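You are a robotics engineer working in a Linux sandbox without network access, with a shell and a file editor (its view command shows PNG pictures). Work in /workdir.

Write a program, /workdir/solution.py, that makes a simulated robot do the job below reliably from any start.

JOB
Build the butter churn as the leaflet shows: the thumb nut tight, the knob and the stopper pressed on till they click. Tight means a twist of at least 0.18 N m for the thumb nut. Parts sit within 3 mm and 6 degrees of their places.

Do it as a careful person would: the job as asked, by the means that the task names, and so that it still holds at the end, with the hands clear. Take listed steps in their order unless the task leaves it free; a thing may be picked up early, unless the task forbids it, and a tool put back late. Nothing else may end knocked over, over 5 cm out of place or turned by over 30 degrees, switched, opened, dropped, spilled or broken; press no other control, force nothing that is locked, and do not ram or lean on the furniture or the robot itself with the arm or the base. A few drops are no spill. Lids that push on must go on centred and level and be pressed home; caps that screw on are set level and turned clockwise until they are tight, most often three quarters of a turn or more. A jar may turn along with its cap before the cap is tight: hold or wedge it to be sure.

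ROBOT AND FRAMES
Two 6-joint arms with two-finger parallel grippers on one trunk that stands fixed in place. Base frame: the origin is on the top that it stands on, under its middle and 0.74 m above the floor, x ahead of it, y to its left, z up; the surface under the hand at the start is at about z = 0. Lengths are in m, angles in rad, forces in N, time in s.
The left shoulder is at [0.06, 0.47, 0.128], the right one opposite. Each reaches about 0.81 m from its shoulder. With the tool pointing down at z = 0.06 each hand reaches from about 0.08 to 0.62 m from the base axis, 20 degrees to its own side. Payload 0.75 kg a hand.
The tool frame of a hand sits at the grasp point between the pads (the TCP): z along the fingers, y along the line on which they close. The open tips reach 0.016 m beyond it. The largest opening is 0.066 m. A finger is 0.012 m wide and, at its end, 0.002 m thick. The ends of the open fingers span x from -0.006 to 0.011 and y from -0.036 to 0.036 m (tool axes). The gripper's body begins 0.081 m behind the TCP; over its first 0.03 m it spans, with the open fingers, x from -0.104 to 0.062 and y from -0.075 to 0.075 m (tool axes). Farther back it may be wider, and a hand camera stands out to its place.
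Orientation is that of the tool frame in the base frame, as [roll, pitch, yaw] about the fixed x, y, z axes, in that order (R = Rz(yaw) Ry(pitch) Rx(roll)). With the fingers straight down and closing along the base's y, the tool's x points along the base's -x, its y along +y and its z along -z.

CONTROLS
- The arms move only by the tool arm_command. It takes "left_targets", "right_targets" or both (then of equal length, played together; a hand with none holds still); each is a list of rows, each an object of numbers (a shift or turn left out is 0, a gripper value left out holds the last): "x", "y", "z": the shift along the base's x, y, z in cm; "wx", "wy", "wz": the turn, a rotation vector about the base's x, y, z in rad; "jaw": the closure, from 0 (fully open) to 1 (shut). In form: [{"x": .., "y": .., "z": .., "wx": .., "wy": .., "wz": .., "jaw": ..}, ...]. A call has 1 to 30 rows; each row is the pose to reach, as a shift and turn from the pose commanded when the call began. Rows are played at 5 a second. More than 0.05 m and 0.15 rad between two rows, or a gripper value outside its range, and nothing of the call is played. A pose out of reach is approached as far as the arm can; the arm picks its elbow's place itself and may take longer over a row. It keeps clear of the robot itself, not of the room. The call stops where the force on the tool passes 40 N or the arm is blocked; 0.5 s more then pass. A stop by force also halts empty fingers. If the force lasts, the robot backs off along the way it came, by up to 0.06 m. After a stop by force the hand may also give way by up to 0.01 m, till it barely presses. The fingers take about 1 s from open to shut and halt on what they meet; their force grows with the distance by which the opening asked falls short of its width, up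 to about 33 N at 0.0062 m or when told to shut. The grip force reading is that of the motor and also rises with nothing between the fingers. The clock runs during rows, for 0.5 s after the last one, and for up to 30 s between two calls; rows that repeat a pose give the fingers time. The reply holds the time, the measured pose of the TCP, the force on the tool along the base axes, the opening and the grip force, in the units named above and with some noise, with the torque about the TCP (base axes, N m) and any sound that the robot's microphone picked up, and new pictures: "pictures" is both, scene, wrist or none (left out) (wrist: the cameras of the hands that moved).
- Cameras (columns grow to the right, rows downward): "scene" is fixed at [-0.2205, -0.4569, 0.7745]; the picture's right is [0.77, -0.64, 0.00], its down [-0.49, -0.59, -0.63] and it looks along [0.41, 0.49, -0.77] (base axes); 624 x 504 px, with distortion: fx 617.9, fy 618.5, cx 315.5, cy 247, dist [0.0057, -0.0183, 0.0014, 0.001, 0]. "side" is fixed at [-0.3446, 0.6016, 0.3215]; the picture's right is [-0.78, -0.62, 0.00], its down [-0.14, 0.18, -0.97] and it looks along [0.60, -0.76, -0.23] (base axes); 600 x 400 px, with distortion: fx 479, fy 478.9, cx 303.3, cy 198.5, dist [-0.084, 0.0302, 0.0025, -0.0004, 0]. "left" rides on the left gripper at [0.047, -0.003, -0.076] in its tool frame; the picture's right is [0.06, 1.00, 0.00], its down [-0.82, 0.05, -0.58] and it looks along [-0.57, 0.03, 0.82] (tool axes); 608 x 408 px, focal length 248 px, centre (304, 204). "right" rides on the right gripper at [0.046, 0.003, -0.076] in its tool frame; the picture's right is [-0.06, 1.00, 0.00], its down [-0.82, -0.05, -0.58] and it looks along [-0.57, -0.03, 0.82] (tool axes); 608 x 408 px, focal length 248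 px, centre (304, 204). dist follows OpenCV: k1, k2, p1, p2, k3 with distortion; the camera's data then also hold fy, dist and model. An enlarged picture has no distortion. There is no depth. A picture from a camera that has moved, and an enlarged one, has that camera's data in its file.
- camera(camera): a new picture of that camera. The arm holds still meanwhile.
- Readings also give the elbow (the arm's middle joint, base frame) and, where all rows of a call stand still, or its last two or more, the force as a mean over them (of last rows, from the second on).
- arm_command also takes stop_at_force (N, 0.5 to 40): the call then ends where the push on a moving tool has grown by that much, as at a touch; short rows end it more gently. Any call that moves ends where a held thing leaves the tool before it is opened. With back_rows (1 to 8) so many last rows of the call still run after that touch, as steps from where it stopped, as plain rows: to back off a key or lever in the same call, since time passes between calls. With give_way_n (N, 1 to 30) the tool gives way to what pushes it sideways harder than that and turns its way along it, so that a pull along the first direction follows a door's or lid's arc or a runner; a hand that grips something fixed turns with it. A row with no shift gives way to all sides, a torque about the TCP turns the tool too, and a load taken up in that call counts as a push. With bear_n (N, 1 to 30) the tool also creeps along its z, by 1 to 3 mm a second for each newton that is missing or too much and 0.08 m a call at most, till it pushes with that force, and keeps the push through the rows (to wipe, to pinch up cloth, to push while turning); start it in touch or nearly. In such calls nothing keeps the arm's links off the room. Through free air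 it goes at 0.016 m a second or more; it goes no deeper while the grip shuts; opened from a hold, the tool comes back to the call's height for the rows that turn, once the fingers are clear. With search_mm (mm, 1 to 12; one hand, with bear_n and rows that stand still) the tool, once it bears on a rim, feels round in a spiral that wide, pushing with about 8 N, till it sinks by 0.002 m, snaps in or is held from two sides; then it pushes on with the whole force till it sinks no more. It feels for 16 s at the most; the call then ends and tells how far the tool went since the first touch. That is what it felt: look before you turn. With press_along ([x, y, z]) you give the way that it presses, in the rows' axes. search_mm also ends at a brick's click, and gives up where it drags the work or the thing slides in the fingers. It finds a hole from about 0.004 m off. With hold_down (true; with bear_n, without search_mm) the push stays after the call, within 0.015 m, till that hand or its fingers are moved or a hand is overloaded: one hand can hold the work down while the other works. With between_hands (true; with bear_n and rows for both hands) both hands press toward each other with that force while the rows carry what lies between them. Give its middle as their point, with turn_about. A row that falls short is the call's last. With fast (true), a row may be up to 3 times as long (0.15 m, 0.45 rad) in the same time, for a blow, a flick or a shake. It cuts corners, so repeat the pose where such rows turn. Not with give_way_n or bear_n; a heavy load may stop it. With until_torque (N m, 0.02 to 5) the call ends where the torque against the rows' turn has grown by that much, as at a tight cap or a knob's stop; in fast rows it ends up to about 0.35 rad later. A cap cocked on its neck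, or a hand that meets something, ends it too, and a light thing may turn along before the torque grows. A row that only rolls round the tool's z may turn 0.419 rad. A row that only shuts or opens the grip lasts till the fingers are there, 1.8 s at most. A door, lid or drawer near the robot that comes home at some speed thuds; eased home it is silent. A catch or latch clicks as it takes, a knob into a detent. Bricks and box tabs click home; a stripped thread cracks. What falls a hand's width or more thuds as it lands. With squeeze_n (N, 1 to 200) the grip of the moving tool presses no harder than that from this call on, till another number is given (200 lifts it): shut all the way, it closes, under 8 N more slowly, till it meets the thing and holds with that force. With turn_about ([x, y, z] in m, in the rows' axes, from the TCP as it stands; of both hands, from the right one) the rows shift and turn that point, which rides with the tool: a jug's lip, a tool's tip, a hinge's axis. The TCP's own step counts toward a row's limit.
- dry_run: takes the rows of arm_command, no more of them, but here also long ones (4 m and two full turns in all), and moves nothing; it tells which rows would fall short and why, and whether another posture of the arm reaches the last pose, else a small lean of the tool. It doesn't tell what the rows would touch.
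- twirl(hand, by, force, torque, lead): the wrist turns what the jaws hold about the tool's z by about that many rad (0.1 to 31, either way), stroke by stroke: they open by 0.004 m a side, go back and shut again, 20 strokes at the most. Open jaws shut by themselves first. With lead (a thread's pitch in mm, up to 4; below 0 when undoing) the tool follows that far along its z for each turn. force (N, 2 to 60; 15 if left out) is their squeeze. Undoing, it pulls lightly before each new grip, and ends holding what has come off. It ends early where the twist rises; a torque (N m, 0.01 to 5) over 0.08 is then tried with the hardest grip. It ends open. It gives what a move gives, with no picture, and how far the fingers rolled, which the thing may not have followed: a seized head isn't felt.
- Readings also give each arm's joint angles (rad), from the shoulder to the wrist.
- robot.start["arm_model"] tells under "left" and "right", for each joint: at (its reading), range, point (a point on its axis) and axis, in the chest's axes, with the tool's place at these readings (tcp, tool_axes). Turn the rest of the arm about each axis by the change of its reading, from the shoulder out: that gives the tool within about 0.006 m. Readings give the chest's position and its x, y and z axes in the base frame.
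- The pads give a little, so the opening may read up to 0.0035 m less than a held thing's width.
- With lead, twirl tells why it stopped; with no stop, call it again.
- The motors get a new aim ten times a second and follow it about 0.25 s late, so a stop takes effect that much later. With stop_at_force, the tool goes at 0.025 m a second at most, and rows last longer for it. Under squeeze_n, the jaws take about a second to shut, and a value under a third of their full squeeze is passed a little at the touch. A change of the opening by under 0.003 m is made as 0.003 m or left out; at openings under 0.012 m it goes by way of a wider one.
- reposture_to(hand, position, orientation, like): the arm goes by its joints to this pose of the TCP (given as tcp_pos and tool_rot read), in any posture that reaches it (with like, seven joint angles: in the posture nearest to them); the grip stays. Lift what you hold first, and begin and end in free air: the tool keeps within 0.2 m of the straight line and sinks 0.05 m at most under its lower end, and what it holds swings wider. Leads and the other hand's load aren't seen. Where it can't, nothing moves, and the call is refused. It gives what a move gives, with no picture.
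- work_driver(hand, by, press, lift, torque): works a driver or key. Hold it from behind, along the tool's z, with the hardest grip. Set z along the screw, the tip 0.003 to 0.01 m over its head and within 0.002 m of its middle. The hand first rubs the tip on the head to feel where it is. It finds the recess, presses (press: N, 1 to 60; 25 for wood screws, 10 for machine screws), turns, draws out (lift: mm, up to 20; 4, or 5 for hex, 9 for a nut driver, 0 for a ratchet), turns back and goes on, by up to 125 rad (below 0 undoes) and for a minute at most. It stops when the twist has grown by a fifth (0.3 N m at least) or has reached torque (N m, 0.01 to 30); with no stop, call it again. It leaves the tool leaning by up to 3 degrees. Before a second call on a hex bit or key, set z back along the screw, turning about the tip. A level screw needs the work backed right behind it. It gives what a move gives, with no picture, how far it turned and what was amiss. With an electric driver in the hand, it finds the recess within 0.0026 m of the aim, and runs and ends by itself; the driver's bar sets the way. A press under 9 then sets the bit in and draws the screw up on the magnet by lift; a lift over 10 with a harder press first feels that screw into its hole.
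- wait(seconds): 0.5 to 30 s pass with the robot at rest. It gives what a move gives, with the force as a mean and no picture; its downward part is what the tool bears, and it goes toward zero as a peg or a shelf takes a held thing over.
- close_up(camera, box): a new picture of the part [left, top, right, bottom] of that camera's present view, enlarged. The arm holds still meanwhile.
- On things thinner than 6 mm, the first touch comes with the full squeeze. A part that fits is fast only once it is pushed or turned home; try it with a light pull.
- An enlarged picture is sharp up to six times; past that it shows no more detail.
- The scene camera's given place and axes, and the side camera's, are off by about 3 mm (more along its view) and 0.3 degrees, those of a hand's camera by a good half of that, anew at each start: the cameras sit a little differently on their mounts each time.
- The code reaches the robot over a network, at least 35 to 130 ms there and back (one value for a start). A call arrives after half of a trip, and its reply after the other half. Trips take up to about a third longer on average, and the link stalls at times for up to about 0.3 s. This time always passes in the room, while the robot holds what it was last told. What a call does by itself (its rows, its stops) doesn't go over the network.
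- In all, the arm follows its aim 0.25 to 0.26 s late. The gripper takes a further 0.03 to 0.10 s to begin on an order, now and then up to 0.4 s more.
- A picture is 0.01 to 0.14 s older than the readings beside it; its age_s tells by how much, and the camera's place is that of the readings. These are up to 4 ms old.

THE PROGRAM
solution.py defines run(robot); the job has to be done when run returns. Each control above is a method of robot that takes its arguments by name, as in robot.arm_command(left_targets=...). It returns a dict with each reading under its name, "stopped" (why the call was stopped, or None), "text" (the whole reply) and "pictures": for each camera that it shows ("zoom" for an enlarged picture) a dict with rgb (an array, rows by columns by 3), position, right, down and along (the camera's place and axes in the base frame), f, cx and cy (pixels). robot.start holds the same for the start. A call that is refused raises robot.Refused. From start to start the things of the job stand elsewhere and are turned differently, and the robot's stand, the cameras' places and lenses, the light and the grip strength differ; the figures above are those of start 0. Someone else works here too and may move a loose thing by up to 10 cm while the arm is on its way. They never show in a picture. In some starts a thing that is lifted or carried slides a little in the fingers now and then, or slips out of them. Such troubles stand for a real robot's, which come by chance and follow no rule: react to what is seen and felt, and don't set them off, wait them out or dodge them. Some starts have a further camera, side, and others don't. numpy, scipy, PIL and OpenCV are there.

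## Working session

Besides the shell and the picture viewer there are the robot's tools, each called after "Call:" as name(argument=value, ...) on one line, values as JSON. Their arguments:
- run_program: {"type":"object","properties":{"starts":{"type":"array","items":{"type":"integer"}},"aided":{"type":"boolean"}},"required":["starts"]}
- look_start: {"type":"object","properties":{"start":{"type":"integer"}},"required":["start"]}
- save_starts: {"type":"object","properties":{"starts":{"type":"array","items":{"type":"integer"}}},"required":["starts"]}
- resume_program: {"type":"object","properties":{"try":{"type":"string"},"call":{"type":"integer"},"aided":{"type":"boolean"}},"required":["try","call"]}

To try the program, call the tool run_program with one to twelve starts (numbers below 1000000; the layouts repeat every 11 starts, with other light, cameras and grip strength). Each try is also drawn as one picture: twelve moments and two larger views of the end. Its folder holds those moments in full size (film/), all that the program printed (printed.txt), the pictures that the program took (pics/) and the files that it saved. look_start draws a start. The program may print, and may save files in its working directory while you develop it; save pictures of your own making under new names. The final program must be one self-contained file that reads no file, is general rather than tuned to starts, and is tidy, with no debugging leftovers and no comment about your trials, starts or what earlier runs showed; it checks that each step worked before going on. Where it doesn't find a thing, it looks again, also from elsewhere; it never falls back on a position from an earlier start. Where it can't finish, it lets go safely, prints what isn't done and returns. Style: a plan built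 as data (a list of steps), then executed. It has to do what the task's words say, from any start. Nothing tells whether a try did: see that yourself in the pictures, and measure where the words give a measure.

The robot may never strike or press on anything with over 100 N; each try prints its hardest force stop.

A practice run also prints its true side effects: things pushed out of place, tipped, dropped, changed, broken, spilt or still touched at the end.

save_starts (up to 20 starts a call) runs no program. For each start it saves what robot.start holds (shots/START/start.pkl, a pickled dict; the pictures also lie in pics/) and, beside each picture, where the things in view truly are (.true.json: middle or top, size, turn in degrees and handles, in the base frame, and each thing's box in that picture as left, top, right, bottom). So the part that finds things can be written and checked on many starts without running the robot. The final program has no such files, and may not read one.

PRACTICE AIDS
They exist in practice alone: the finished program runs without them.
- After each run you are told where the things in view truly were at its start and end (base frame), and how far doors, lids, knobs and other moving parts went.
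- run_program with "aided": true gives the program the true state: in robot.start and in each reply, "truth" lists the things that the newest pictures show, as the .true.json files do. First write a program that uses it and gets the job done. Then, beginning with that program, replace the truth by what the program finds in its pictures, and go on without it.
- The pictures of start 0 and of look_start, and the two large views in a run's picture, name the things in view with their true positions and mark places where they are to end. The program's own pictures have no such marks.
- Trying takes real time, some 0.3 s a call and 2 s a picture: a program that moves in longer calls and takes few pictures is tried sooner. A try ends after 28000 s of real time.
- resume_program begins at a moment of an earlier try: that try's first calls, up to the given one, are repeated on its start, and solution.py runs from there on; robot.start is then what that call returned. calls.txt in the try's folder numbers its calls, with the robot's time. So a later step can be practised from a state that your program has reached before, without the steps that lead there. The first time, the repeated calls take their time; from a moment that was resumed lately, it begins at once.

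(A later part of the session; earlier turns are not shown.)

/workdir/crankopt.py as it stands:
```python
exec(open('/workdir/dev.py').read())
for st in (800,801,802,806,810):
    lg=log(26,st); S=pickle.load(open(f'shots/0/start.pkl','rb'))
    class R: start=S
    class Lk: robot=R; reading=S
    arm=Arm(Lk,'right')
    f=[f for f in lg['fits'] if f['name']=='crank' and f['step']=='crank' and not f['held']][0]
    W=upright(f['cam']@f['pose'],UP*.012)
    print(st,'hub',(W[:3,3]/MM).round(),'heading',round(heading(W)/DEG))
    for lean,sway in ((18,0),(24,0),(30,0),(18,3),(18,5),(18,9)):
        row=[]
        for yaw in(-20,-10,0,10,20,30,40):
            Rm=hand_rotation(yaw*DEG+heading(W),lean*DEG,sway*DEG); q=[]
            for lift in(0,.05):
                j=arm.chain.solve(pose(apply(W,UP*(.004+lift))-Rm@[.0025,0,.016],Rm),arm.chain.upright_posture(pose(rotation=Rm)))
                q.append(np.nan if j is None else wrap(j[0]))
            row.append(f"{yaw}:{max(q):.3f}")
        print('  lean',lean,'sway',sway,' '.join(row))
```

```bash
cd /workdir; sed -n 1,330p src/i_build.py
```

```text
# ---------------------------------------------------------------- carrying out the steps

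TIP_REACH = 16 * MM
TIP = UP * TIP_REACH
TRIES = 8


class Task:
    """One step of the plan as it is carried out. After a setback it recovers and is performed again."""

    def __init__(self, bench, step, part="pot"):
        self.bench, self.step = bench, step
        self.hand, self.thing = bench.hands[step.hand], bench.things[part]

    def choose(self, options, spared, opening=None):
        """The cheapest choice of (cost, choice, poses) whose poses the hand reaches, clear of all but the spared."""
        hand, ranked = self.hand, []
        for cost, choice, goals in options:
            path = [hand.solve(goal, margin=0.02) for goal in goals]
            if all(joints is not None for joints in path):
                gap = self.bench.gaps(hand, path, spared, opening).min()
                if gap > -8 * MM:
                    ranked.append((cost + max(12 - gap / MM, 0) / 3 + max(map(hand.strain, path)), choice, goals))
        for spare, (_, choice, goals) in itertools.product((8 * MM, 0), sorted(ranked, key=lambda option: option[0])[:12]):
            with suppress(Setback):
                path = self.bench.route(hand, goals[0], opening)
                if hand.permits(path + hand.line(shifted(goals[-1], -UP * spare), 20 * MM, path[-1])):
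                    return choice
        raise Setback(f"no pose of the {hand.side} hand suits the {self.thing.name}")

    def align(self, aim, point, watch, tolerance, above=0.0):
        """Moves, looks and corrects till a point of the tool is in line with where the aim has it, and so far above."""
        hand = self.hand

        def error():
            return apply(aim(), point()) + UP * above - apply(hand.pose, point())

        for _ in range(3):
            tilt = np.linalg.norm(turn_vector(aim()[:3, :3] @ hand.pose[:3, :3].T)[:2])
            far_off = tilt > 1.8 * DEG or np.linalg.norm(error()[:2]) > 4 * MM or abs(error()[2]) > 7 * MM
            if far_off and hand.solve(shifted(aim(), UP * above), hand.joints) is not None:
                hand.move(shifted(aim(), UP * above), 10 * MM)
            for _ in range(2):
                if abs(error()[2]) > 1.5 * MM:
                    hand.dip(-error()[2])
            hand.trim(point(), aim(), 0.65 * tolerance)
            watch()
            if np.linalg.norm(hand.miss(point(), aim())[:2]) < tolerance and abs(error()[2]) < 2.5 * MM:
                return

    def rise(self):
        """Takes the fingertips, and what they hold, straight up to over all that stands near them."""
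        hand, tips = self.hand, apply(self.hand.pose, TIP)
        near = [top[2] for top, radius in self.bench.columns() if np.linalg.norm((top - tips)[:2]) < radius + 60 * MM]
        level = max(near + [40 * MM]) + 12 * MM
        lowest = min(tips[2], hand.held.pose[2, 3] if hand.held else np.inf)
        if lowest < level - 3 * MM:
            try:
                hand.move(shifted(hand.pose, UP * (level - lowest)), 12 * MM, learn=False)
            except Setback:
                hand.dip(lowest - level, learn=False)

    def recover(self):
        self.rise()

    def abandon(self):
        self.recover()


class Surveying(Task):
    def perform(self):
        self.bench.survey(self.step)


class Shifting(Task):
    OPENING = 28 * MM

    def pinch(self, angle, side, lean, shift):
        rotation = hand_rotation(angle + side * 90 * DEG, lean)
        tips = self.thing.centre + turn(UP * angle)[:, 0] * self.thing.shape.face_radii.mean() - UP * 14 * MM + shift
        return pose(tips - rotation @ [3 * MM, 0, TIP_REACH], rotation)

    def way(self, margin):
        """The shift that brings the pot so far inside its limits."""
        place, low, high = self.thing.centre[:2], np.array(self.step.low) * MM, np.array(self.step.high) * MM
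        return np.r_[np.where((place < low) | (place > high), np.clip(place, low + margin, high - margin) - place, 0), 0]

    def slide(self):
        bench, hand, pot = self.bench, self.hand, self.thing
        way, options = self.way(10 * MM), []
        for choice in itertools.product(np.arange(0, 360, 30) * DEG, (1, -1), (0, 12 * DEG)):
            goals = [self.pinch(*choice, shift) for shift in (UP * 80 * MM, 0, way)]
            options.append((2 * abs(unit(way) @ goals[0][:3, 0]) + 0.3 * abs(yaw_of(goals[0])) + choice[2], choice, goals))
        choice = self.choose(options, bench.stack, self.OPENING)
        bench.travel(hand, self.pinch(*choice, UP * 80 * MM), self.OPENING)
        expected = pot.centre
        if not bench.sight(hand, pot, 20 * MM) or np.linalg.norm(pot.centre - expected) > 15 * MM:
            return
        hand.move(self.pinch(*choice, 0), 12 * MM)
        hand.grip(0, 25)
        if hand.opening < 6 * MM:
            hand.move(shifted(hand.pose, way), 4 * MM, learn=False)
            bench.shift_with(pot, Snapshot(hand), shifted(pot.pose, way))
            pot.stay += 1
        hand.grip(self.OPENING)
        hand.move(shifted(hand.pose, UP * 80 * MM), 15 * MM)

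    def perform(self):
        if self.thing.frame is None:
            self.bench.find_churn(self.hand)
        for _ in range(3):
            if self.way(0).any():
                self.bench.rest(self.bench.other(self.hand))
                self.slide()
                self.bench.find_churn(self.hand)

    def recover(self):
        self.hand.grip(self.OPENING)
        self.rise()


class Setting(Task):
    """Takes a part and sets it on its seat."""

    def __init__(self, bench, step):
        super().__init__(bench, step, step.part)
        self.grip, self.opening = step.grip, (step.grip.width + 16) * MM
        self.gate = step.gates[0]
        self.stance = self.home = None
        self.tried = []
        self.angle = self.held_score = self.setbacks = 0
        self.touching = False

    @property
    def guide(self):
        return self.bench.things[self.gate.guide]

    # ------------------------------------------------------------ taking

    def grasp(self, lift, stance=None):
        yaw, lean, sway = stance or self.stance
        placed = self.thing.pose
        rotation = hand_rotation(yaw + (heading(placed) if self.grip.yaws else 0), lean, sway)
        tips = apply(placed, UP * (self.grip.tips * MM + lift))
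        return pose(tips - rotation @ [self.grip.pad * MM, 0, TIP_REACH], rotation)

    def choose_stance(self, lift):
        grip, options = self.grip, []
        for yaw, lean, sway in itertools.product(grip.yaws or range(-120, 121, 20), grip.leans, grip.sways):
            stance = (yaw * DEG, lean * DEG, sway * DEG)
            goals = [self.grasp(height, stance) for height in (lift, 0)]
            twist = yaw_of(goals[0]) if grip.facing is None else wrap((yaw - grip.facing) * DEG)
            tried = sum(abs(wrap(stance[0] - old, np.pi)) < 25 * DEG for old in self.tried)
            options.append((0.5 * grip.leans.index(lean) + 0.1 * abs(sway) + abs(twist) + 2 * tried, stance, goals))
        self.stance = self.choose(options, [self.thing] + self.bench.under(self.thing.centre), self.opening)

    def hover_over_part(self, lift):
        """Brings the open hand over the part, wherever it now is."""
        bench, hand, thing = self.bench, self.hand, self.thing
        for _ in range(3):
            if thing.frame is None:
                bench.survey(TRAYS[hand.side])
            if thing.frame is None and not bench.search(hand, [thing], POT_LOOKOUTS):
                break
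            self.choose_stance(lift)
            bench.travel(hand, self.grasp(lift), self.opening)
            expected = thing.centre
            if not bench.sight(hand, thing, 20 * MM, np.pi if thing.shape.radius < 20 * MM else 20 * DEG):
                thing.frame = None
            elif np.linalg.norm(thing.centre - expected) < 25 * MM:
                return
        raise Setback(f"the {thing.name} isn't found")

    def watch_part(self):
        view = self.hand.look(self.thing.surroundings(8 * MM, max(self.thing.shape.face[2] - 70 * MM, 0)))
        if not self.bench.see(view, self.thing, 5 * MM, 3 * MM, 1.5 * DEG, 6 * DEG):
            raise Setback(f"the {self.thing.name} is no longer under the hand")

    def is_gripped(self):
        return -5.5 * MM < self.hand.opening - self.grip.width * MM < 2.5 * MM

    def take(self):
        bench, hand, thing, grip = self.bench, self.hand, self.thing, self.grip
        over = thing.shape.height - grip.tips * MM + 5 * MM
        self.hover_over_part(over + 25 * MM)
        self.tried.append(self.stance[0])
        for lift, tolerance in ((over, 2.5 * MM), (0, 1.2 * MM)):
            self.align(lambda: self.grasp(lift), lambda: TIP, self.watch_part, tolerance)
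        stood, on_stack = thing.pose, bench.under(thing.centre)
        self.home = self.home if on_stack else stood
        hand.grip(0, grip.squeeze)
        if not self.is_gripped():
            raise Setback(f"the fingers missed the {thing.name}")
        hand.held, self.held_score, self.touching, self.setbacks = thing, 1.0, False, 0
        thing.place(hand, stood)
        thing.local = shifted(thing.local, [0, -apply(thing.local, UP * grip.tips * MM)[1], 0])
        hand.move(shifted(hand.pose, UP * 40 * MM), 10 * MM)
        self.watch_held(hand.look(thing.surroundings(6 * MM)))
        if thing.name in HOLDERS:
            radius, height = np.array(HOLDERS[thing.name]) * MM
            bench.holders.setdefault(thing.name, (np.r_[stood[:2, 3], height], radius))
        if on_stack:
            self.rise()

    def slips(self):
        """The poses to which the part may have slid or tipped in the fingers."""
        thing, pads = self.thing, self.hand.pose @ pose(0.75 * TIP)
        for drop in np.arange(0, min(thing.shape.height - self.grip.tips * MM, 30 * MM), 5 * MM):
            yield shifted(thing.pose, -UP * drop)
        for axis in np.array([(1, 0, 0), (-1, 0, 0), (0, 1, 0), (0, -1, 0)]):
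            yield pads @ pose(rotation=turn(axis * 10 * DEG)) @ inverse(pads) @ thing.pose

    def watch_held(self, view):
        """Finds how the part sits in the fingers. The more it seems to have tipped, the better that has to fit."""
        bench, thing = self.bench, self.thing
        if not self.is_gripped():
            raise Setback(f"the {thing.name} has slipped out")
        fit = bench.match(view, thing, thing.pose, 1.5 * MM, 1.5 * MM, 0.7 * DEG, 3 * DEG)
        if fit.score < 0.9 * self.held_score:
            axis = (inverse(view.frame.pose) @ thing.pose)[:3, 2]
            fits = [bench.match(view, thing, guess, 6 * MM, 8 * MM, 6 * DEG, 20 * DEG) for guess in self.slips()]
            fit = max([fit] + fits, key=lambda other: other.score - 0.02 * (other is not fit) - 0.3 * np.linalg.norm(other.pose[:3, 2] - axis))
        if not bench.holds_up(thing, fit) and fit.score < 0.75 * self.held_score:
            raise Setback(f"the {thing.name} isn't seen in the fingers")
        self.held_score = fit.score
        thing.place(self.hand, view.frame.pose @ fit.pose)

    # ------------------------------------------------------------ building in

    def seat(self, height, angle=None):
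        """The part's pose with its foot at a height over the table, in line with its guide."""
        angle = self.angle if angle is None else angle
        if self.step.key is not None:
            angle += heading(self.bench.things["shaft"].pose) + self.step.key * DEG
        return pose(apply(self.guide.pose, [self.step.radius * MM, 0, height - self.guide.foot]), turn(UP * angle))

    def carry(self, height, angle=None):
        return self.seat(height, angle) @ inverse(self.thing.local)

    def height(self):
        """How high the part's foot is over the table."""
        return self.thing.pose[2, 3] - self.guide.pose[2, 3] + self.guide.foot

    def stand_off(self, angle):
        goal = self.carry(self.bench.top + 22 * MM, angle)
        if self.step.beside:
            goal = self.carry(self.bench.top + 22 * MM, angle - yaw_of(goal))
            return shifted(goal, [0, self.step.beside * MM * (1 if self.hand.side == "left" else -1), 0])
        return shifted(goal, turn(UP * yaw_of(goal))[:, 0] * self.step.ahead * MM)

    def choose_angle(self):
        step, options = self.step, []
        for angle in np.arange(0, 360, 15 if step.key is None else 60) * DEG:
            goals = [self.stand_off(angle), self.carry(self.bench.top, angle), self.carry((step.foot + step.drop) * MM, angle)]
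            cost = abs(yaw_of(goals[1])) if step.heading is None else abs(wrap(angle - step.heading * DEG))
            options.append((cost, angle, goals[bool(step.beside):]))
        self.angle = self.choose(options, self.bench.under(self.seat(self.bench.top)[:3, 3]))

    def inspect_stack(self, guide):
        """Looks at the pot or its lid, then closer at a guide on its axis; tells whether they are where they were."""
        bench, hand, base = self.bench, self.hand, self.bench.base
        if not bench.sight(hand, base, 25 * MM):
            return False
        if guide is base:
            return not (self.step.radius and hand.held) or bench.find_hole(hand, base)
        guide.place(base.frame, pose(base.pose[:3, 3] + UP * (guide.foot - base.foot), turn(UP * heading(guide.pose))))
        lowest = max(guide.shape.height - (55 if base.name == "pot" else 30) * MM, 0)
        view = hand.look(guide.surroundings(18 * MM if base.name == "pot" else 8 * MM, lowest))
        span = 8 * MM if base.name == "pot" else 3 * MM
        return bench.see(view, guide, span, 1.5 * MM, 0.7 * DEG, np.pi, alone=True)

    def hover_over_stack(self):
        bench, hand = self.bench, self.hand
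        self.gate, self.touching = self.step.gates[0], False
        for _ in range(3):
            self.choose_angle()
            bench.travel(hand, self.stand_off(self.angle))
            expected = self.seat(0.0)
            if not self.inspect_stack(self.guide):
                bench.find_churn(hand)
            elif np.linalg.norm((self.seat(0.0) - expected)[:2, 3]) < 25 * MM:
                self.choose_angle()
                return
        raise Setback("the churn isn't where it is looked for")

    def watch_both(self):
        """Sees the held part and the gate's landmark in one view. Once they may touch, that may be pushed or hidden."""
        thing, landmark = self.thing, self.bench.things[self.gate.landmark or self.gate.guide]
        circle = disc(np.clip(thing.shape.radius + 8 * MM, 20 * MM, 30 * MM))
        points = apply(thing.pose, [(x, y, z) for x, y in circle for z in (-20 * MM, min(thing.shape.height, 35 * MM))])
        if len(landmark.shape.face_radii):
            points = np.vstack([points, landmark.surroundings(2 * MM, landmark.shape.face[2])])
        view = self.hand.look(points)
        self.watch_held(view)
        alone, spin = self.touching and landmark.hinge is not None, 0.0 if landmark.name == "lid" else 4 * DEG
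        seen = any(self.bench.see(view, landmark, span, 1 * MM, 0.5 * DEG, spin, alone) for span in (3.5 * MM, 8 * MM))
        if not (seen or self.touching or self.bench.see(view, self.bench.base, 8 * MM, 1 * MM, 0.5 * DEG)):
            raise Setback(f"the {landmark.name} isn't seen under the {thing.name}")
        if self.gate.peeps:
            self.watch_guide(view)

    def watch_guide(self, view):
        """Finds what peeps out of the guide. With the seat off its axis, that only tells how it has turned."""
        guide, known = self.guide, self.guide.pose
        if self.bench.see(view, guide, 2 * MM, 1 * MM, 0.5 * DEG, 12 * DEG, alone=True) and self.step.radius:
            x, y, _ = apply(inverse(known), self.seat(self.gate.height * MM)[:3, 3])
            guide.place(view.frame, spun(known, np.arctan2(y, x)))

    def line_up(self, height, tolerance, above):
        self.align(lambda: self.carry(height), lambda: self.thing.local[:3, 3], self.watch_both, tolerance, above)

    def rub(self, size, fading, count):
        """Leans on the part a little and stirs it round."""
        self.hand.shake(self.hand.command + 0.006 * np.eye(6)[1], size, 60 * DEG, fading, count)

    def pass_gate(self, gate):
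        """Sets the part in line, pushes it gently into the fit, and rubs it round on the rim if it doesn't go in."""
        inside, self.gate = (gate.height - gate.depth) * MM, gate
        for attempt in range(4):
            self.line_up(gate.height * MM, gate.tolerance * MM, 4 * MM)
            self.hand.dip(self.height() - inside + 4.5 * MM, learn=False)
            if (attempt or self.height() > inside - 0.5 * MM) and self.is_gripped():
                self.rub(0.018 + 0.006 * attempt, 0.96, 18)
            self.watch_both()
            beside = np.linalg.norm((self.thing.pose - self.seat(inside))[:2, 3])
            if self.height() < inside and beside < 5 * MM and self.thing.is_level:
                return
        raise Setback(f"the {self.thing.name} doesn't go in")
```

```bash
cd /workdir; sed -n 330,660p src/i_build.py; cat devtail.py | head -80
```

```text
        raise Setback(f"the {self.thing.name} doesn't go in")

    def lower(self, height):
        """Takes the part down to a height, and on the way into the middle of the churn if it is on a leaning shaft."""
        guide = self.guide
        if guide.hinge is not None:
            lean = (self.bench.base.centre - guide.centre) * [1, 1, 0]
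            guide.place(guide.frame, tipped(guide.pose, guide.hinge, guide.shape.face, lean))
        for level in (max(self.height() - 10 * MM, height), height):
            if self.height() > level + 1.5 * MM:
                self.hand.move(self.carry(level), 8 * MM, learn=False)
        for slack in (2.5 * MM, 4 * MM, 5 * MM, 5 * MM):
            if self.height() < height + slack:
                return
            self.hand.dip(3 * MM, learn=False)
            self.rub(0.018, 0.9, 9)
        raise Setback(f"the {self.thing.name} sticks on its way down")

    def release(self, height):
        """Opens the fingers; from now on the part belongs to the stack, with its foot at this height."""
        bench, hand, thing = self.bench, self.hand, self.thing
        hand.grip((self.grip.width + 10) * MM)
        hand.held = None
        thing.foot = self.step.foot * MM
        thing.place(Snapshot(hand), self.seat(height))
        thing.stay += 1
        bench.stack.append(thing)
        bench.things["shaft"].hinge = None if bench.things["bush"] in bench.stack else UP * 9 * MM

    def put_on(self):
        self.lower((self.step.foot + self.step.drop) * MM)
        self.release(self.step.foot * MM)

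    def unstack(self):
        """Counts the part as loose again, so that it is taken anew."""
        self.bench.stack.remove(self.thing)
        self.thing.foot = self.thing.pose[2, 3]

    def fasten(self):
        """A part that is merely set only has to be down on its seat."""
        self.check_seat(7.5 * MM)

    def look_at_seat(self):
        """Finds the part on the stack; tells how far from its seat it is."""
        thing = self.thing
        self.rise()
        expected, to_gate = thing.pose, self.step.gates[0].height * MM - self.height()
        for lift in [0, 8 * MM, 16 * MM] + [to_gate] * int(to_gate > 20 * MM):
            thing.place(thing.frame, shifted(expected, UP * lift))
            view = self.hand.look(thing.surroundings(10 * MM, max(thing.shape.face[2] - 70 * MM, 0)))
            if self.bench.see(view, thing, 8 * MM, 6 * MM, 3 * DEG, 30 * DEG if lift else 10 * DEG, alone=True):
                return (thing.pose - self.seat(thing.foot))[:3, 3]
        thing.place(thing.frame, expected)
        if self.setbacks > 1:
            self.unstack()
            self.count_as_lost()
        raise Setback(f"the {thing.name} isn't seen on the churn")

    def check_seat(self, leeway):
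        """A part that is beside its seat, canted or more than the leeway over it has to be taken anew."""
        error = self.look_at_seat()
        if np.linalg.norm(error[:2]) > 10 * MM or error[2] > leeway or not self.thing.is_level:
            self.unstack()
            raise Setback(f"the {self.thing.name} isn't down on its seat")

    def perform(self):
        """Goes on from wherever the part is: loose, in the hand or on the stack."""
        bench = self.bench
        if self.thing not in bench.stack:
            bench.rest(bench.other(self.hand))
            if bench.base.frame is None:
                bench.find_churn(self.hand)
            if not self.hand.held:
                self.take()
            self.hover_over_stack()
            self.line_up(bench.top + 7 * MM, 1.5 * MM, 0.0)
            self.touching = True
            for gate in self.step.gates:
                self.pass_gate(gate)
            self.put_on()
        self.fasten()
        self.withdraw()

    def withdraw(self):
        self.rise()

    def put_back(self):
        hand, goal = self.hand, self.home @ inverse(self.thing.local)
        self.bench.travel(hand, shifted(goal, UP * 40 * MM))
        hand.move(shifted(goal, UP * MM), 8 * MM)
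        hand.grip(self.opening)
        hand.held = None
        self.count_as_lost()
        self.rise()

    def count_as_lost(self):
        self.thing.frame, self.thing.foot = None, FEET[self.thing.name] * MM

    def recover(self):
        """Gets the hand clear. A part that fails again is taken anew, or looked for elsewhere if it isn't on the stack."""
        bench, hand, thing = self.bench, self.hand, self.thing
        self.setbacks += 1
        if hand.held:
            hand.call("wait", seconds=1)
        if hand.held and not self.is_gripped():
            if self.touching or bench.under(thing.centre):
                self.release(self.step.foot * MM)
            else:
                hand.held = None
                self.count_as_lost()
        if not hand.held and hand.opening > 2 * MM:
            hand.grip(max(hand.opening, (self.grip.width + 10) * MM))
        self.withdraw()
        if hand.held and bench.base.name == "pot":
            Shifting(bench, replace(RECENTRE_POT, hand=bench.other(hand).side)).perform()
        if hand.held and self.setbacks > 1 and thing.name not in HOLDERS:
            self.put_back()
        if thing in bench.stack:
            bench.find_churn(hand)
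            if thing is not bench.base and self.inspect_stack(self.guide):
                thing.place(self.guide.frame, self.seat(self.height()))

    def abandon(self):
        with suppress(Setback):
            self.recover()
        if self.hand.held:
            self.put_back()


class Pressing(Setting):
    """Sets a part into its fit and presses it home with the shut fingers."""

    FORCES = (10, 14, 18, 21, 24, 27, 30)

    def __init__(self, bench, step):
        super().__init__(bench, step)
        bench.link.sounds.clear()

    def has_clicked(self):
        return any(word in sound for sound in self.bench.link.sounds for word in ("snap", "click"))

    def put_on(self):
        self.release(self.height())

    def fingertips_on(self, stance, lift):
        rotation = hand_rotation(*stance)
        return pose(apply(self.thing.pose, UP * (self.thing.shape.height + lift)) - rotation @ TIP, rotation)

    def fasten(self):
        hand, options = self.hand, []
        if self.has_clicked():
            return
        self.check_seat(14 * MM)
        for twist, lean in itertools.product(np.array([0, -20, 20, -40, 40]) * DEG, np.array([6, 12, 18, 24]) * DEG):
            stance = (yaw_of(hand.pose) + twist, lean)
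            options.append((5 * lean + abs(twist), stance, [self.fingertips_on(stance, lift) for lift in (35 * MM, 0)]))
        stance = self.choose(options, [self.thing, self.guide], 0.0)
        self.bench.travel(hand, self.fingertips_on(stance, 35 * MM), 0.0)
        hand.grip(0, 33)
        self.align(lambda: self.fingertips_on(stance, 7 * MM), lambda: TIP, lambda: None, 1 * MM)
        hand.dip(7 * MM, learn=False)
        for force in self.FORCES:
            if not self.has_clicked():
                hand.send([hand.command] * 10, bear_n=force, press_along=[0, 0, -1])
        hand.dip(-45 * MM, learn=False)
        hand.forget_command()
        self.rise()
        hand.grip(45 * MM)
        if not self.has_clicked():
            raise Setback(f"the {self.thing.name} hasn't clicked")
        self.thing.place(Snapshot(hand), self.seat(self.thing.foot))


class Blocker:
    """The shut fingers of a free hand stand in the crank's way, so that the shaft can't turn with the nut."""

    RADIUS, HEIGHT = 36 * MM, 151 * MM

    def __init__(self, bench, hand):
        self.bench, self.hand = bench, hand
        self.centre = self.angle = None
        self.near = False

    def stance(self, out, rise=0.0, lean=78 * DEG):
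        rotation = hand_rotation(self.angle, lean)
        tips = np.r_[self.centre[:2], self.HEIGHT + rise] + turn(UP * self.angle)[:, 0] * (self.RADIUS + out)
        return pose(tips - rotation @ [3 * MM, 0, TIP_REACH], rotation)

    def go_in(self):
        bench, hand = self.bench, self.hand
        crank = heading(bench.things["crank"].pose)
        self.angle = next(angle for angle in np.array([80, 90, 70, 60, 100, 50]) * DEG if abs(wrap(angle - crank)) > 24 * DEG)
        self.centre = bench.base.centre
        bench.travel(hand, self.stance(118 * MM, 40 * MM, 20 * DEG), 0.0)
        self.near = True
        hand.move(self.stance(58 * MM, 15 * MM))
        for out in (30 * MM, 0):
            self.centre = bench.glance(hand)
            hand.move(self.stance(out), 8 * MM)

    def go_out(self):
        if self.near:
            self.hand.move(self.stance(58 * MM, 15 * MM), 12 * MM)
            self.hand.move(self.stance(118 * MM, 40 * MM, 20 * DEG))
            self.near = False
            self.bench.rest(self.hand)


class Screwing(Setting):
    """Sets the nut on its thread and turns it by half turns, and near its seat by short strokes in which the fingers
    close across the blocker's push. Then it turns the freed crank on, by the nut, to where its pin is easy to reach."""

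    TORQUE, WRIST_FRICTION, STIFFNESS, WINDUP = 0.28, 0.05, 0.26, 30 * DEG
    STROKES, CRANK_HEADING = 36, -35 * DEG

    def __init__(self, bench, step):
        super().__init__(bench, step)
        self.blocker = Blocker(bench, bench.other(self.hand))
        self.tight, self.twist = False, 0.0

    def put_on(self):
        self.hand.dip(3 * MM, -90 * DEG - yaw_of(self.hand.pose), learn=False, until_torque=self.TORQUE)
        self.release(self.height())

    def regrip(self):
        rotation = hand_rotation(yaw_of(self.hand.pose))
        return pose(np.r_[self.thing.centre[:2], self.seat((self.step.foot + 7) * MM)[2, 3]] - rotation @ TIP, rotation)

    def watch_nut(self):
        base = self.bench.base
        view = self.hand.look(base.surroundings(2 * MM, base.shape.face[2]))
        any(self.bench.see(view, base, span, 1.5 * MM, 0.5 * DEG) for span in (8 * MM, 25 * MM))
        if not self.bench.see(view, self.thing, 3 * MM, 4 * MM, 1 * DEG, alone=True):
            raise Setback("the nut isn't seen on the shaft")

    def stroke(self, angle, middle=0.0):
        """Grips the nut anew and turns it, through a middle yaw, and notes the twist that it bears at the end."""
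        hand = self.hand
        hand.dip(-2 * MM, middle - angle / 2 - yaw_of(hand.pose), learn=False)
        self.watch_nut()
        if np.linalg.norm(hand.miss(TIP, self.regrip())[:2]) > 1.5 * MM or abs((self.regrip() - hand.pose)[2, 3]) > 2.5 * MM:
            self.align(self.regrip, lambda: TIP, self.watch_nut, 1.5 * MM)
        hand.grip(0, 200)
        if not self.is_gripped():
            raise Setback("the fingers missed the nut")
        turned = hand.dip(2 * MM, angle, learn=False, until_torque=self.TORQUE * (1 if angle < 0 else 1.5))
        self.twist = hand.read("wrist_torque")[2] - self.WRIST_FRICTION if turned else self.TORQUE
        if not self.is_gripped():
            raise Setback("the nut has slipped out of the fingers")
        hand.grip(self.opening)

    def tighten(self):
        """Turns the nut till it clearly bears, then on by the angle that the full torque asks. If it bears before
        it is down on the washer, it is eased off again."""
        for _ in range(self.STROKES):
            bearing = self.twist > 0.4 * self.TORQUE
            missing = (self.TORQUE - self.twist) / self.STIFFNESS + self.WINDUP
            if bearing or self.height() < (self.step.foot + 2.2) * MM:
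                self.stroke(-np.clip(missing, self.WINDUP, 70 * DEG), 90 * DEG)
            else:
                self.stroke(-np.pi)
            if bearing and self.twist > 0.75 * self.TORQUE:
                if self.height() < (self.step.foot + 3) * MM:
                    return
                self.stroke(np.pi)
        raise Setback("the nut doesn't get tight")

    def fasten(self):
        hand, crank = self.hand, self.bench.things["crank"]
        if self.tight:
            return
        if np.linalg.norm((self.regrip() - hand.pose)[:3, 3]) > 15 * MM:
            self.bench.travel(hand, shifted(self.regrip(), UP * 25 * MM), self.opening)
            self.align(self.regrip, lambda: TIP, self.watch_nut, 2.5 * MM, 25 * MM)
        self.blocker.go_in()
        self.tighten()
        self.tight = True
        self.blocker.go_out()
        self.stroke(self.CRANK_HEADING - self.blocker.angle - 15 * DEG)
        crank.place(crank.frame, spun(crank.pose, self.CRANK_HEADING - heading(crank.pose)))

    def withdraw(self):
        self.rise()
        self.hand.dip(0, -yaw_of(self.hand.pose))
        self.blocker.go_out()

    def recover(self):
        super().recover()
        if self.thing in self.bench.stack:
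            self.inspect_stack(self.bench.things["crank"])


TASKS = {"survey": Surveying, "shift": Shifting, "set": Setting, "press": Pressing, "screw": Screwing}


def carry_out(task):
    """Tries a task till it is done; gives the last setback if it can't be."""
    for attempt in range(1, TRIES + 1):
        try:
            return task.perform()
        except Setback as setback:
            with suppress(Setback):
                task.recover() if attempt < TRIES else task.abandon()
            if attempt == TRIES:
                return setback


def execute(bench, plan):
    for index, step in enumerate(plan):
        setback = carry_out(TASKS[step.kind](bench, step))
        if setback and isinstance(step, Step):
            left = [later.part for later in plan[index:] if isinstance(later, Step)]
            print(f"Not done: {', '.join(left)} ({setback}).")
            break
    for hand in bench.hands.values():
        with suppress(Setback):
            bench.rest(hand)


def run(robot):
    execute(Bench(robot), PLAN)


# ======== development tail
import pickle, time, traceback
_print, DEBUG = print, open('debug.txt', 'w')
def print(*a, **k):
    _print(*a, file=DEBUG, flush=True)
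    if not str(a[0]).startswith((' ', '==', 'CHECK', 'PRESS', 'TWIRL')): _print(*a)
LOG, FITS, NOW = [], [], {"n": 0, "truth": {}, "pic": None, "step": ""}
NAMES = {'churn pot': 'pot', 'churn shaft': 'shaft', 'wooden dasher': 'dasher', 'blue spacer': 'spacer', 'churn lid': 'lid', 'white bush': 'bush',
         'red crank': 'crank', 'steel washer': 'washer', 'green stopper': 'stopper', 'thumb nut': 'nut', 'black knob': 'knob'}
_call, _match, _look, _run, _perform, _align, _lower = Link.call, Bench.match, Hand.look, run, Setting.perform, Task.align, Setting.lower
def _logged(s, name, **kw):
    NOW["n"] += 1
    r = _call(s, name, **kw)
    if "truth" in r and r.get("pictures"):
        NOW["truth"] = {}
        for t in r["truth"]:
            if t["name"] in NAMES: NOW["truth"].setdefault(NAMES[t["name"]], []).append(t)
    LOG.append(dict(n=NOW["n"], name=name, kw=kw, step=NOW["step"], r={k: v for k, v in r.items() if k != "pictures"}))
    if r.get("stopped"): print(f"   #{NOW['n']} STOPPED", r["stopped"])
    if "heard" in r: print(f"   #{NOW['n']} SOUND", r["heard"])
    return r
Link.call = _logged
def _looked(s, points=None):
    v = _look(s, points); v.n = NOW["n"]; return v
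Hand.look = _looked
def _matched(s, view, thing, guess, span, slack, tilt, spin, alone=False):
    f = _match(s, view, thing, guess, span, slack, tilt, spin, alone); h = view.frame.hand; cam = view.frame.pose; held = thing is h.held
    W = cam @ f.pose; d = (apply(W, thing.shape.face) - apply(guess, thing.shape.face)) / MM
    tr = NOW["truth"].get(thing.name.split()[-1], []); e = ""
    if tr and f.count:
        mid = apply(W, [0.027 * (thing.name == "crank"), 0, thing.shape.height / 2]); t = min(tr, key=lambda t: np.linalg.norm(mid - t["centre"]))
        e = f" err {np.round((mid - t['centre']) / MM).astype(int)} tilt {t['tilt']}/{np.arccos(min(W[2, 2], 1)) / DEG:.1f}"
        if thing.shape.period: e += f" yaw {wrap(heading(W) - (t['yaw'] + 30 * (thing.shape.period < 2)) * DEG, thing.shape.period) / DEG:.0f}"
    print(f"     #{view.n} {'held ' if held else ''}{thing.name} s{span / MM:.0f} {f.score:.2f}/{f.count}{'' if s.holds_up(thing, f) else ' NO'} d {np.round(d, 1) if f.count else ''}{e}")
    FITS.append(dict(n=view.n, name=thing.name, side=h.side, held=held, guess=inverse(cam) @ guess, pose=f.pose, score=f.score, count=f.count, cam=cam,
                     args=(span, slack, tilt, spin), mount=h.mount, opening=h.opening, step=NOW["step"], joints=view.frame.joints, truth=tr,
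                     blinds=[(k, p, a) for sh, p, a in s.blinds(view, thing, alone) for k in SHAPES if SHAPES[k] is sh]))
    return f
Bench.match = _matched
def _aligned(s, aim, point, watch, tolerance, above=0.0):
    def w():
        watch(); e = apply(aim(), point()) - apply(s.hand.pose, point())
        print(f"   align tol {tolerance / MM:.1f} miss {np.round(s.hand.miss(point(), aim())[:2] / MM, 1)} above {-e[2] / MM:.1f} rot {np.round(turn_vector(aim()[:3, :3] @ s.hand.pose[:3, :3].T) / DEG, 1)}")
    return _align(s, aim, point, w, tolerance, above)
_trim, _dip = Arm.trim, Arm.dip
def _trimmed(s, point, goal, tolerance):
    m, n = s.miss(point, goal), NOW["n"]; _trim(s, point, goal, tolerance)
    print(f"    trim {np.round(m[:2] / MM, 1)} -> {np.round(s.miss(point, goal)[:2] / MM, 1)} in {NOW['n'] - n}")
def _dipped(s, depth, *a, **k):
    q, z = s.joints, s.pose[2, 3]; r = _dip(s, depth, *a, **k)
    print(f"    dip {depth / MM:.1f} -> {(z - s.pose[2, 3]) / MM:.1f} dq {np.round((s.joints - q) * 1e3).astype(int)}"); return r
Arm.trim, Arm.dip = _trimmed, _dipped
Task.align = _aligned
def _lowered(s, height):
    _lower(s, height)
    print(f"   lower to {height / MM:.1f} -> {s.height() / MM:.1f} F {s.hand.read('contact_force')}")
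Setting.lower = _lowered
_gate, _shake = Setting.pass_gate, Arm.shake
def _gated(s, gate):
    n = NOW["n"]; _gate(s, gate); print(f"   GATE {s.thing.name}/{s.guide.name} passed by {gate.height - s.height() / MM:.1f} lat {np.linalg.norm((s.thing.pose - s.seat(0))[:2, 3]) / MM:.1f} in {NOW['n'] - n} calls")
def _shaken(s, command, size, stride, *a):
    z = s.pose[2, 3]; r = _shake(s, command, size, stride, *a)
    if stride < 3: print(f"    RUB sank {(z - s.pose[2, 3]) / MM:.1f}")
    return r
Setting.pass_gate, Arm.shake = _gated, _shaken
def save(tag, obj):
    link = obj.link if isinstance(obj, Bench) else obj.bench.link
    ids = {id(link): "link", **{id(v): k for k, v in SHAPES.items()}}
    class P(pickle.Pickler):
        def persistent_id(s, o):
            if isinstance(o, Step): return "step:" + o.part
            if isinstance(o, Grip): return "grip:" + next(p.part for p in PLAN if getattr(p, "grip", 0) is o)
            if isinstance(o, type) and globals().get(o.__name__) is o and o is not Rotation: return "class:" + o.__name__
            return ids.get(id(o))
        def reducer_override(s, o):
            return (object.__new__, (type(o),), o.__dict__) if type(o) in (Bench, Hand, Thing, Snapshot, Chain) or isinstance(o, Task) else NotImplemented
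    with open(f"state_{tag.replace(' ', '_')}_{NOW['n']}.pkl", "wb") as f: P(f).dump(obj)
def resume(robot, states, last=None):
```

```bash
cd /workdir; cat crankgrip.py; cat mock.py; python3 crankopt.py; sed -n 1,49p src/d_parts.py
```

```text
exec(open('/workdir/dev.py').read())
import re
rows=[]
for run in range(20,27):
  for d in sorted(glob.glob(f'runs/{run:03d}_start*')):
    st=int(d.split('start')[1]); lg=log(run,st); L=[e for e in lg['log'] if e['step']=='crank']
    g=[i for i,e in enumerate(L) if 'squeeze_n' in e['kw']]
    if g:
        n=L[g[0]]['n']; F=[f for f in lg['fits'] if f['name']=='crank' and f['step']=='crank' and f['count']]
        pre=[f for f in F if f['n']<n][-1]; post=[f for f in F if f['n']>n and f['held'] and f['n']<n+4]
        W=[e['r']['right_grip_width']*1e3 for e in L[g[0]:g[0]+8] if e['name']=='arm_command']
        def desc(f):
            T=inverse(f['pose'])@f['mount']; t=apply(T,[.0035,0,.016])/MM
            return t[0],t[1],t[2],np.arcsin(T[2,1])/DEG,np.arcsin(T[2,0])/DEG
        a=desc(pre); b=desc(max(post,key=lambda f:f['score'])) if post else (np.nan,)*5
        rows.append((run,st,*a,*b,*W[:3]))
    _L.clear()
A=np.array([r for r in rows if len(r)==15]); np.save('/tmp/cg.npy',A)
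print('pre x y z sway lean | post | widths')
for name,m in (('w24 stays',(A[:,12]>23)&(A[:,14]>23)),('21 at once',A[:,12]<22),('24->21 lift',(A[:,12]>23)&(A[:,13]<22)&(A[:,13]>5)),('24->21 travel',(A[:,13]>23)&(A[:,14]<22)&(A[:,14]>5))):
    print(name,m.sum(),'\n  mean',np.nanmean(A[m,2:12],0).round(1),'\n  sd  ',np.nanstd(A[m,2:12],0).round(1))
print(A[A[:,12:].min(1)<5].round(1))
import sys,glob,pickle,json,time,traceback
for f in sorted(glob.glob('src/*.py')): exec(compile(open(f).read(),f,'exec'))
np.set_printoptions(suppress=True,linewidth=200,precision=3)
NAMES={'churn pot':'pot','churn shaft':'shaft','wooden dasher':'dasher','blue spacer':'spacer','churn lid':'lid','white bush':'bush','red crank':'crank','steel washer':'washer','green stopper':'stopper','thumb nut':'nut','black knob':'knob'}
def true_pose(t):
    n=NAMES[t['name']]; T=pose([*t['centre'][:2],t['foot_top_z'][0]],turn(UP*t['yaw']*DEG))
    if n=='crank': T=T@pose([-0.027,0,0])
    if n in('dasher','shaft'): T=T@pose(rotation=turn(UP*30*DEG))
    return T
class Mock:
    class Refused(Exception): pass
    def __init__(s,st):
        s.start=pickle.load(open(f'shots/{st}/start.pkl','rb')); s.r=dict(s.start); s.W=[]; s.held={}; s.n=0
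        for f in glob.glob(f'shots/{st}/pics/*.true.json'):
            d=json.load(open(f))
            for t in (d if isinstance(d,list) else d['things']):
                if t['name'] in NAMES and not any(np.allclose(true_pose(t),w[1],atol=.003) for w in s.W): s.W.append([NAMES[t['name']],true_pose(t)])
        s.ch={k:Chain(s.start,k) for k in('left','right')}; s.q={k:np.array(s.start[k+'_joint angles'])[JOINTS] for k in s.ch}
        s.m={k:inverse(s.ch[k].forward(s.q[k]))@View(s.start['pictures'][k]).given for k in s.ch}
    def reply(s): return dict(s.r,stopped=None,text='',heard='snap',pictures={})
    def arm_command(s,left_targets=None,right_targets=None,**kw):
        s.n+=1
        for k,rows in(('left',left_targets),('right',right_targets)):
            if not rows: continue
            assert len(rows)<=30; O=s.ch[k].forward(s.q[k]); P=O
            for r in rows:
                T=pose(O[:3,3]+np.array([r['x'],r['y'],r['z']])/100,turn([r['wx'],r['wy'],r['wz']])@O[:3,:3])
                if np.linalg.norm(T[:3,3]-P[:3,3])>.05 or np.linalg.norm(turn_vector(T[:3,:3]@P[:3,:3].T))>.15: raise s.Refused('long row')
                P=T; s.q[k]=s.ch[k].solve(T,s.q[k]); s.r['clock']+=.2
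                if k in s.held: s.held[k][0][1]=T@s.held[k][1]
            if 'jaw' in r:
                if r['jaw']==1:
                    w=min(s.W,key=lambda w:np.linalg.norm(apply(w[1],SHAPES[w[0]].face)-T[:3,3]))
                    g=[p.grip for p in PLAN if isinstance(p,Step) and p.part.endswith(w[0])]
                    if g and w[1][2,3]<.016 and np.linalg.norm(w[1][:2,3]-T[:2,3])<.02: s.held[k]=(w,inverse(T)@w[1]); s.r[k+'_grip_width']=g[0].width*MM
                    else:
                        s.r[k+'_grip_width']=0.0
                        if w[0]=='pot': s.held[k]=(w,inverse(T)@w[1]); print('drag yaw',round(yaw_of(T)/DEG),end=' ')
                else:
                    s.r[k+'_grip_width']=(1-r['jaw'])*WIDEST
                    if k in s.held:
                        w=s.held.pop(k)[0]; w[1]=w[1] if w[0]=='pot' else TASK.seat(TASK.step.foot*MM)
            s.r[k+'_tcp_pos']=T[:3,3]; s.r[k+'_tool_rot']=Rotation.from_matrix(T[:3,:3]).as_euler('xyz'); s.r[k+'_joint angles']=np.insert(s.q[k],2,0)
        s.r['clock']+=.5; return s.reply()
    def dry_run(s,**kw): return dict(text='every row is in reach')
    def twirl(s,**kw): s.r['tw']=1; return s.reply()
    def wait(s,**kw): return s.reply()
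    def camera(s,camera,box=None):
        if camera=='scene': return {}
        s.pics+=1; C=s.ch[camera].forward(s.q[camera])@s.m[camera]
        if box: assert 0<=box[0]<box[2]<=608 and 0<=box[1]<box[3]<=408,box
        p=dict(s.start['pictures'][camera],position=C[:3,3],right=C[:3,0],down=C[:3,1],along=C[:3,2]); p['rgb']=p['rgb'][::8,::8]
        return dict(pictures={camera:p,'zoom':p},text='')
    close_up=camera; pics=0
def locate(view,shape,guess,span,*a,**k):
    cam=view.frame.pose; out=[Fit(inverse(cam)@T,.8,200,1) for n,T in M.W if SHAPES[n] is shape]
    out=[f for f in out if np.linalg.norm(apply(f.pose,shape.face)-apply(guess,shape.face))<span*1.4+.004]
    return out
HALF_DEADBAND*=1e-3
Arm.learn_band=lambda *a:None
_p=Setting.perform
Bench.find_hole=lambda s,h,t: True
def perf(s):
    global TASK; TASK=s
    try: _p(s)
    except Setback as e: print('SETBACK',e,end='|'); raise
    if 1: print(f'{s.thing.name[:7]} {s.g0/DEG:.0f}/{s.stance[1]/DEG:.0f}/{s.stance[2]/DEG:.0f}>{yaw_of(s.hand.pose)/DEG:.0f}'+(f' h{heading(s.thing.pose)/DEG:.0f}' if s.thing.name in('lid','crank') else ''),end='|')
Setting.perform=perf
_st=Screwing.stroke
def stk(s,a,m=0.0):
    Setting.is_gripped,old=lambda s:True,Setting.is_gripped
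    try: _st(s,a,m)
    finally: Setting.is_gripped=old
    if a>-3 and not m: w=next(w for w in M.W if w[0]=='crank'); w[1]=spun(w[1],s.CRANK_HEADING-heading(w[1]))
    s.twist=.3
Screwing.stroke=stk
_t=Setting.take
def tk(s): _t(s); s.g0=yaw_of(s.hand.pose)
Setting.take=tk
_print=print
def print(*a,**k):
    if not str(a[0])[:5] in('CHECK','PRESS','TWIRL'): _print(*a,**k)
for st in map(int,sys.argv[1:]):
    M=Mock(st); t0=time.time(); print(st,len(M.W),end=': ')
    run(M); print(f"clock {M.r['clock']:.0f} pics {M.pics} cpu {time.time()-t0:.0f}")
800 hub [  83. -217.    3.] heading -91
  lean 18 sway 0 -20:1.579 -10:1.517 0:1.452 10:1.389 20:1.332 30:1.285 40:1.249
  lean 24 sway 0 -20:1.624 -10:1.533 0:1.438 10:1.346 20:1.267 30:1.204 40:1.160
  lean 30 sway 0 -20:1.677 -10:1.554 0:1.421 10:1.296 20:1.192 30:1.116 40:1.066
  lean 18 sway 3 -20:1.525 -10:1.459 0:1.395 10:1.336 20:1.287 30:1.249 40:1.223
  lean 18 sway 5 -20:1.488 -10:1.420 0:1.357 10:1.303 20:1.259 30:1.227 40:1.207
  lean 18 sway 9 -20:1.412 -10:1.343 0:1.285 10:1.238 20:1.206 30:1.186 40:1.177
801 hub [  86. -222.    4.] heading -87
  lean 18 sway 0 -20:1.540 -10:1.474 0:1.407 10:1.345 20:1.291 30:1.247 40:1.215
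  lean 24 sway 0 -20:1.574 -10:1.478 0:1.380 10:1.290 20:1.216 30:1.160 40:1.122
  lean 30 sway 0 -20:1.617 -10:1.483 0:1.347 10:1.226 20:1.131 30:1.066 40:1.027
  lean 18 sway 3 -20:1.482 -10:1.414 0:1.350 10:1.294 20:1.249 30:1.215 40:1.193
  lean 18 sway 5 -20:1.443 -10:1.375 0:1.313 10:1.262 20:1.222 30:1.195 40:1.180
  lean 18 sway 9 -20:1.364 -10:1.297 0:1.242 10:1.201 20:1.173 30:1.158 40:1.155
802 hub [  91. -225.    3.] heading -89
  lean 18 sway 0 -20:1.525 -10:1.458 0:1.391 10:1.327 20:1.272 30:1.227 40:1.194
  lean 24 sway 0 -20:1.562 -10:1.464 0:1.365 10:1.273 20:1.197 30:1.139 40:1.100
  lean 30 sway 0 -20:1.607 -10:1.472 0:1.333 10:1.209 20:1.112 30:1.044 40:1.003
  lean 18 sway 3 -20:1.467 -10:1.398 0:1.333 10:1.275 20:1.229 30:1.194 40:1.171
  lean 18 sway 5 -20:1.427 -10:1.358 0:1.295 10:1.242 20:1.201 30:1.173 40:1.157
  lean 18 sway 9 -20:1.347 -10:1.279 0:1.222 10:1.180 20:1.151 30:1.136 40:1.131
806 hub [  76. -225.    3.] heading -95
  lean 18 sway 0 -20:1.644 -10:1.582 0:1.515 10:1.447 20:1.383 30:1.328 40:1.284
  lean 24 sway 0 -20:1.706 -10:1.617 0:1.518 10:1.418 20:1.327 30:1.251 40:1.194
  lean 30 sway 0 -20:1.779 -10:1.661 0:1.523 10:1.383 20:1.260 30:1.164 40:1.098
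  lean 18 sway 3 -20:1.591 -10:1.523 0:1.454 10:1.388 20:1.331 30:1.285 40:1.251
  lean 18 sway 5 -20:1.554 -10:1.483 0:1.413 10:1.351 20:1.298 30:1.258 40:1.231
  lean 18 sway 9 -20:1.478 -10:1.402 0:1.334 10:1.278 20:1.237 30:1.209 40:1.194
810 hub [  72. -229.    3.] heading -91
  lean 18 sway 0 -20:1.650 -10:1.585 0:1.515 10:1.447 20:1.383 30:1.330 40:1.288
  lean 24 sway 0 -20:1.708 -10:1.614 0:1.511 10:1.410 20:1.320 30:1.247 40:1.194
  lean 30 sway 0 -20:1.777 -10:1.650 0:1.506 10:1.365 20:1.244 30:1.154 40:1.094
  lean 18 sway 3 -20:1.594 -10:1.524 0:1.454 10:1.388 20:1.333 30:1.289 40:1.257
  lean 18 sway 5 -20:1.556 -10:1.483 0:1.413 10:1.351 20:1.301 30:1.263 40:1.239
  lean 18 sway 9 -20:1.475 -10:1.399 0:1.333 10:1.279 20:1.241 30:1.216 40:1.204


def ring(bore, radius, height, outer=0.6, inner=0.5):
    return [(bore + inner, 0), (radius - outer, 0), (radius, outer), (radius, height - outer), (radius - outer, height),
            (bore + inner, height), (bore, height - inner), (bore, inner)]


GREY = ((0, 360), (0, 0.25), (0.15, 1))
SHAPES = {
    "pot": Shape([(0, 0), (70, 0), (70, 11.5), (67, 14.5), (52, 14.5), (52, 110), (52.25, 115.6), (50.1, 115.6),
                  (50.1, 18), (10.6, 18), (10.6, 36), (6.2, 36), (5.2, 35), (5.2, 18), (0, 18)], (115.6, 52.25, 50.1)),
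    "shaft": Shape([(0, 18), (10, 18), (10, 22), (3, 22), (3, 153), (2, 154), (0, 154)], (125,), GREY,
                   [(hexagon(12), 22, 125), (hexagon(8), 125, 136)], period=60 * DEG),
    "dasher": Shape([(0, 0), (13.1, 0), (13.1, 23), (12.1, 24), (0, 24)], (23.5, 13, 6.7), ((22, 52), (0.15, 0.68), (0.2, 1)),
                    [(bar(12, 37, 5.5, k * 60 * DEG), 0, 12.5) for k in range(6)], [(hexagon(12.8), 0, 24)], 60 * DEG),
    "spacer": Shape(ring(7.3, 12, 14), (14, 11.9, 7.4), ((190, 245), (0.28, 1), (0.08, 1))),
    "lid": Shape([(10.4, 0), (47, 0), (49, 2), (49, 9), (56, 9), (56, 15), (54, 17), (17, 17), (17, 26.8), (15.8, 28),
                  (11.4, 28), (10.4, 27)], (15, 56), ((8, 36), (0.3, 0.9), (0.12, 1)),
                 holes=[(disc(9.2, 34.6), 0, 17)], period=360 * DEG),
    "bush": Shape([(7.3, 0), (8.9, 0), (9.9, 1), (9.9, 12), (15, 12), (15, 19.4), (14.4, 20), (7.3, 20)], (20, 15, 7.3),
                  ((0, 360), (0, 0.25), (0.3, 1))),
    "stopper": Shape([(0, 0), (7, 0), (8.5, 1.5), (8.5, 10), (12, 10), (12, 22.5), (10.5, 24), (0, 24)], (22.5, 12),
                     ((100, 150), (0.33, 1), (0.08, 1))),
    "crank": Shape([(0, 0), (12, 0), (12, 11.4), (11.4, 12), (0, 12)], (12, 12, 4.5), ((-15, 14), (0.42, 1), (0.12, 1)),
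                   [([(7, -7.4), (58.5, -7.4), (61.7, -6.1), (63, -2.9), (63, 2.9), (61.7, 6.1), (58.5, 7.4), (7, 7.4)], 2, 10),
                    (disc(3, 55), 10, 23.5)], [(hexagon(8.5, 0), 0, 12)], 360 * DEG),
    "washer": Shape(ring(3.5, 11, 3, 0.5), (2.7, 11, 3.7), GREY),
    "nut": Shape([(3.3, 0), (7.6, 0), (7.6, 4), (14.4, 4), (14.4, 15), (3.3, 15)], (15, 14.4, 3.3),
                 ((32, 58), (0.5, 1), (0.15, 1))),
    "knob": Shape([(0, 0), (8.8, 0), (9.2, 6.5), (11.5, 20.8), (11.5, 28.5), (8.9, 34), (0, 34)], (27, 11.5),
                  ((0, 360), (0, 0.4), (0, 0.38))),
}


class Fingers:
    """The two fingers at an opening, in the tool's frame: their outline and its sharp stretches."""

    OUTLINE = np.array([(8.3, 0, 16), (-1.3, 0, 16), (-30, 7, -72), (0, 90, -80), (23, 60, -40), (23, 30, -40),
                        (16.5, 21, -26), (8.3, 1.8, 16)]) * MM
    LINES = np.array([[(8.3, 0, 15.9), (-1.3, 0, 15.9)], [(-1.3, 0, 16), (-22.8, 5.3, -50)],
                      [(8.3, 1.8, 16), (14.5, 15.7, -15)]]) * MM
    face = np.zeros(3)

    def __init__(self, opening):
        self.outlines = [(self.OUTLINE + [0, opening / 2, 0]) * [1, side, 1] for side in (1, -1)]
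        self.lines = np.vstack([(self.LINES + [0, opening / 2, 0]) * [1, side, 1] for side in (1, -1)])

    def edges(self, eye):
        return np.vstack([Shape.stroke(start, end, 0.7 * MM) for start, end in self.lines])
```

```bash
cd /workdir; (python3 mock.py 0 1 2 3 4 5 | grep -o '^[0-9]* \|crank[^|]*|' | paste -sd' ') & 
mkdir -p /tmp/alt && cp -r src /tmp/alt/ && ln -sfn /workdir/shots /tmp/alt/shots && cp mock.py /tmp/alt/ && cd /tmp/alt && sed -i 's/^CRANK = .*/CRANK = Grip(3, 24, (24, 18, 12), (0, 10, 20, 25), 15, (0, 3, 6, 9), 33)/' src/g_plan.py && sed -i 's/0.1 \* abs(sway)/0.3 * abs(sway)/' src/i_build.py && python3 mock.py 0 1 2 3 4 5 6 7 8 9 10 | grep -o '^[0-9]* \|crank[^|]*|\|SETBACK[^|]*|' | paste -sd' '; wait
```

```text
0  crank -71/18/5>-40 h-60| 1  crank -68/18/9>-40 h-60| 2  crank -80/18/5>-50 h-60| 3  crank -75/18/9>-40 h-60| 4  crank -72/18/9>-40 h-60| 5  crank -82/18/5>-50 h-60|
0  crank -66/24/3>-35 h-60| 1  crank -63/24/3>-35 h-60| 2  crank -70/24/0>-40 h-60| 3  crank -70/24/3>-35 h-60| 4  crank -67/24/3>-35 h-60| 5  crank -72/24/0>-40 h-60| 6  crank -64/24/3>-35 h-60| 7  crank -68/18/3>-35 h-60| 8  crank -67/24/0>-35 h-60| 9  crank -63/24/0>-35 h-60| 10  crank -64/24/0>-35 h-60|
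```

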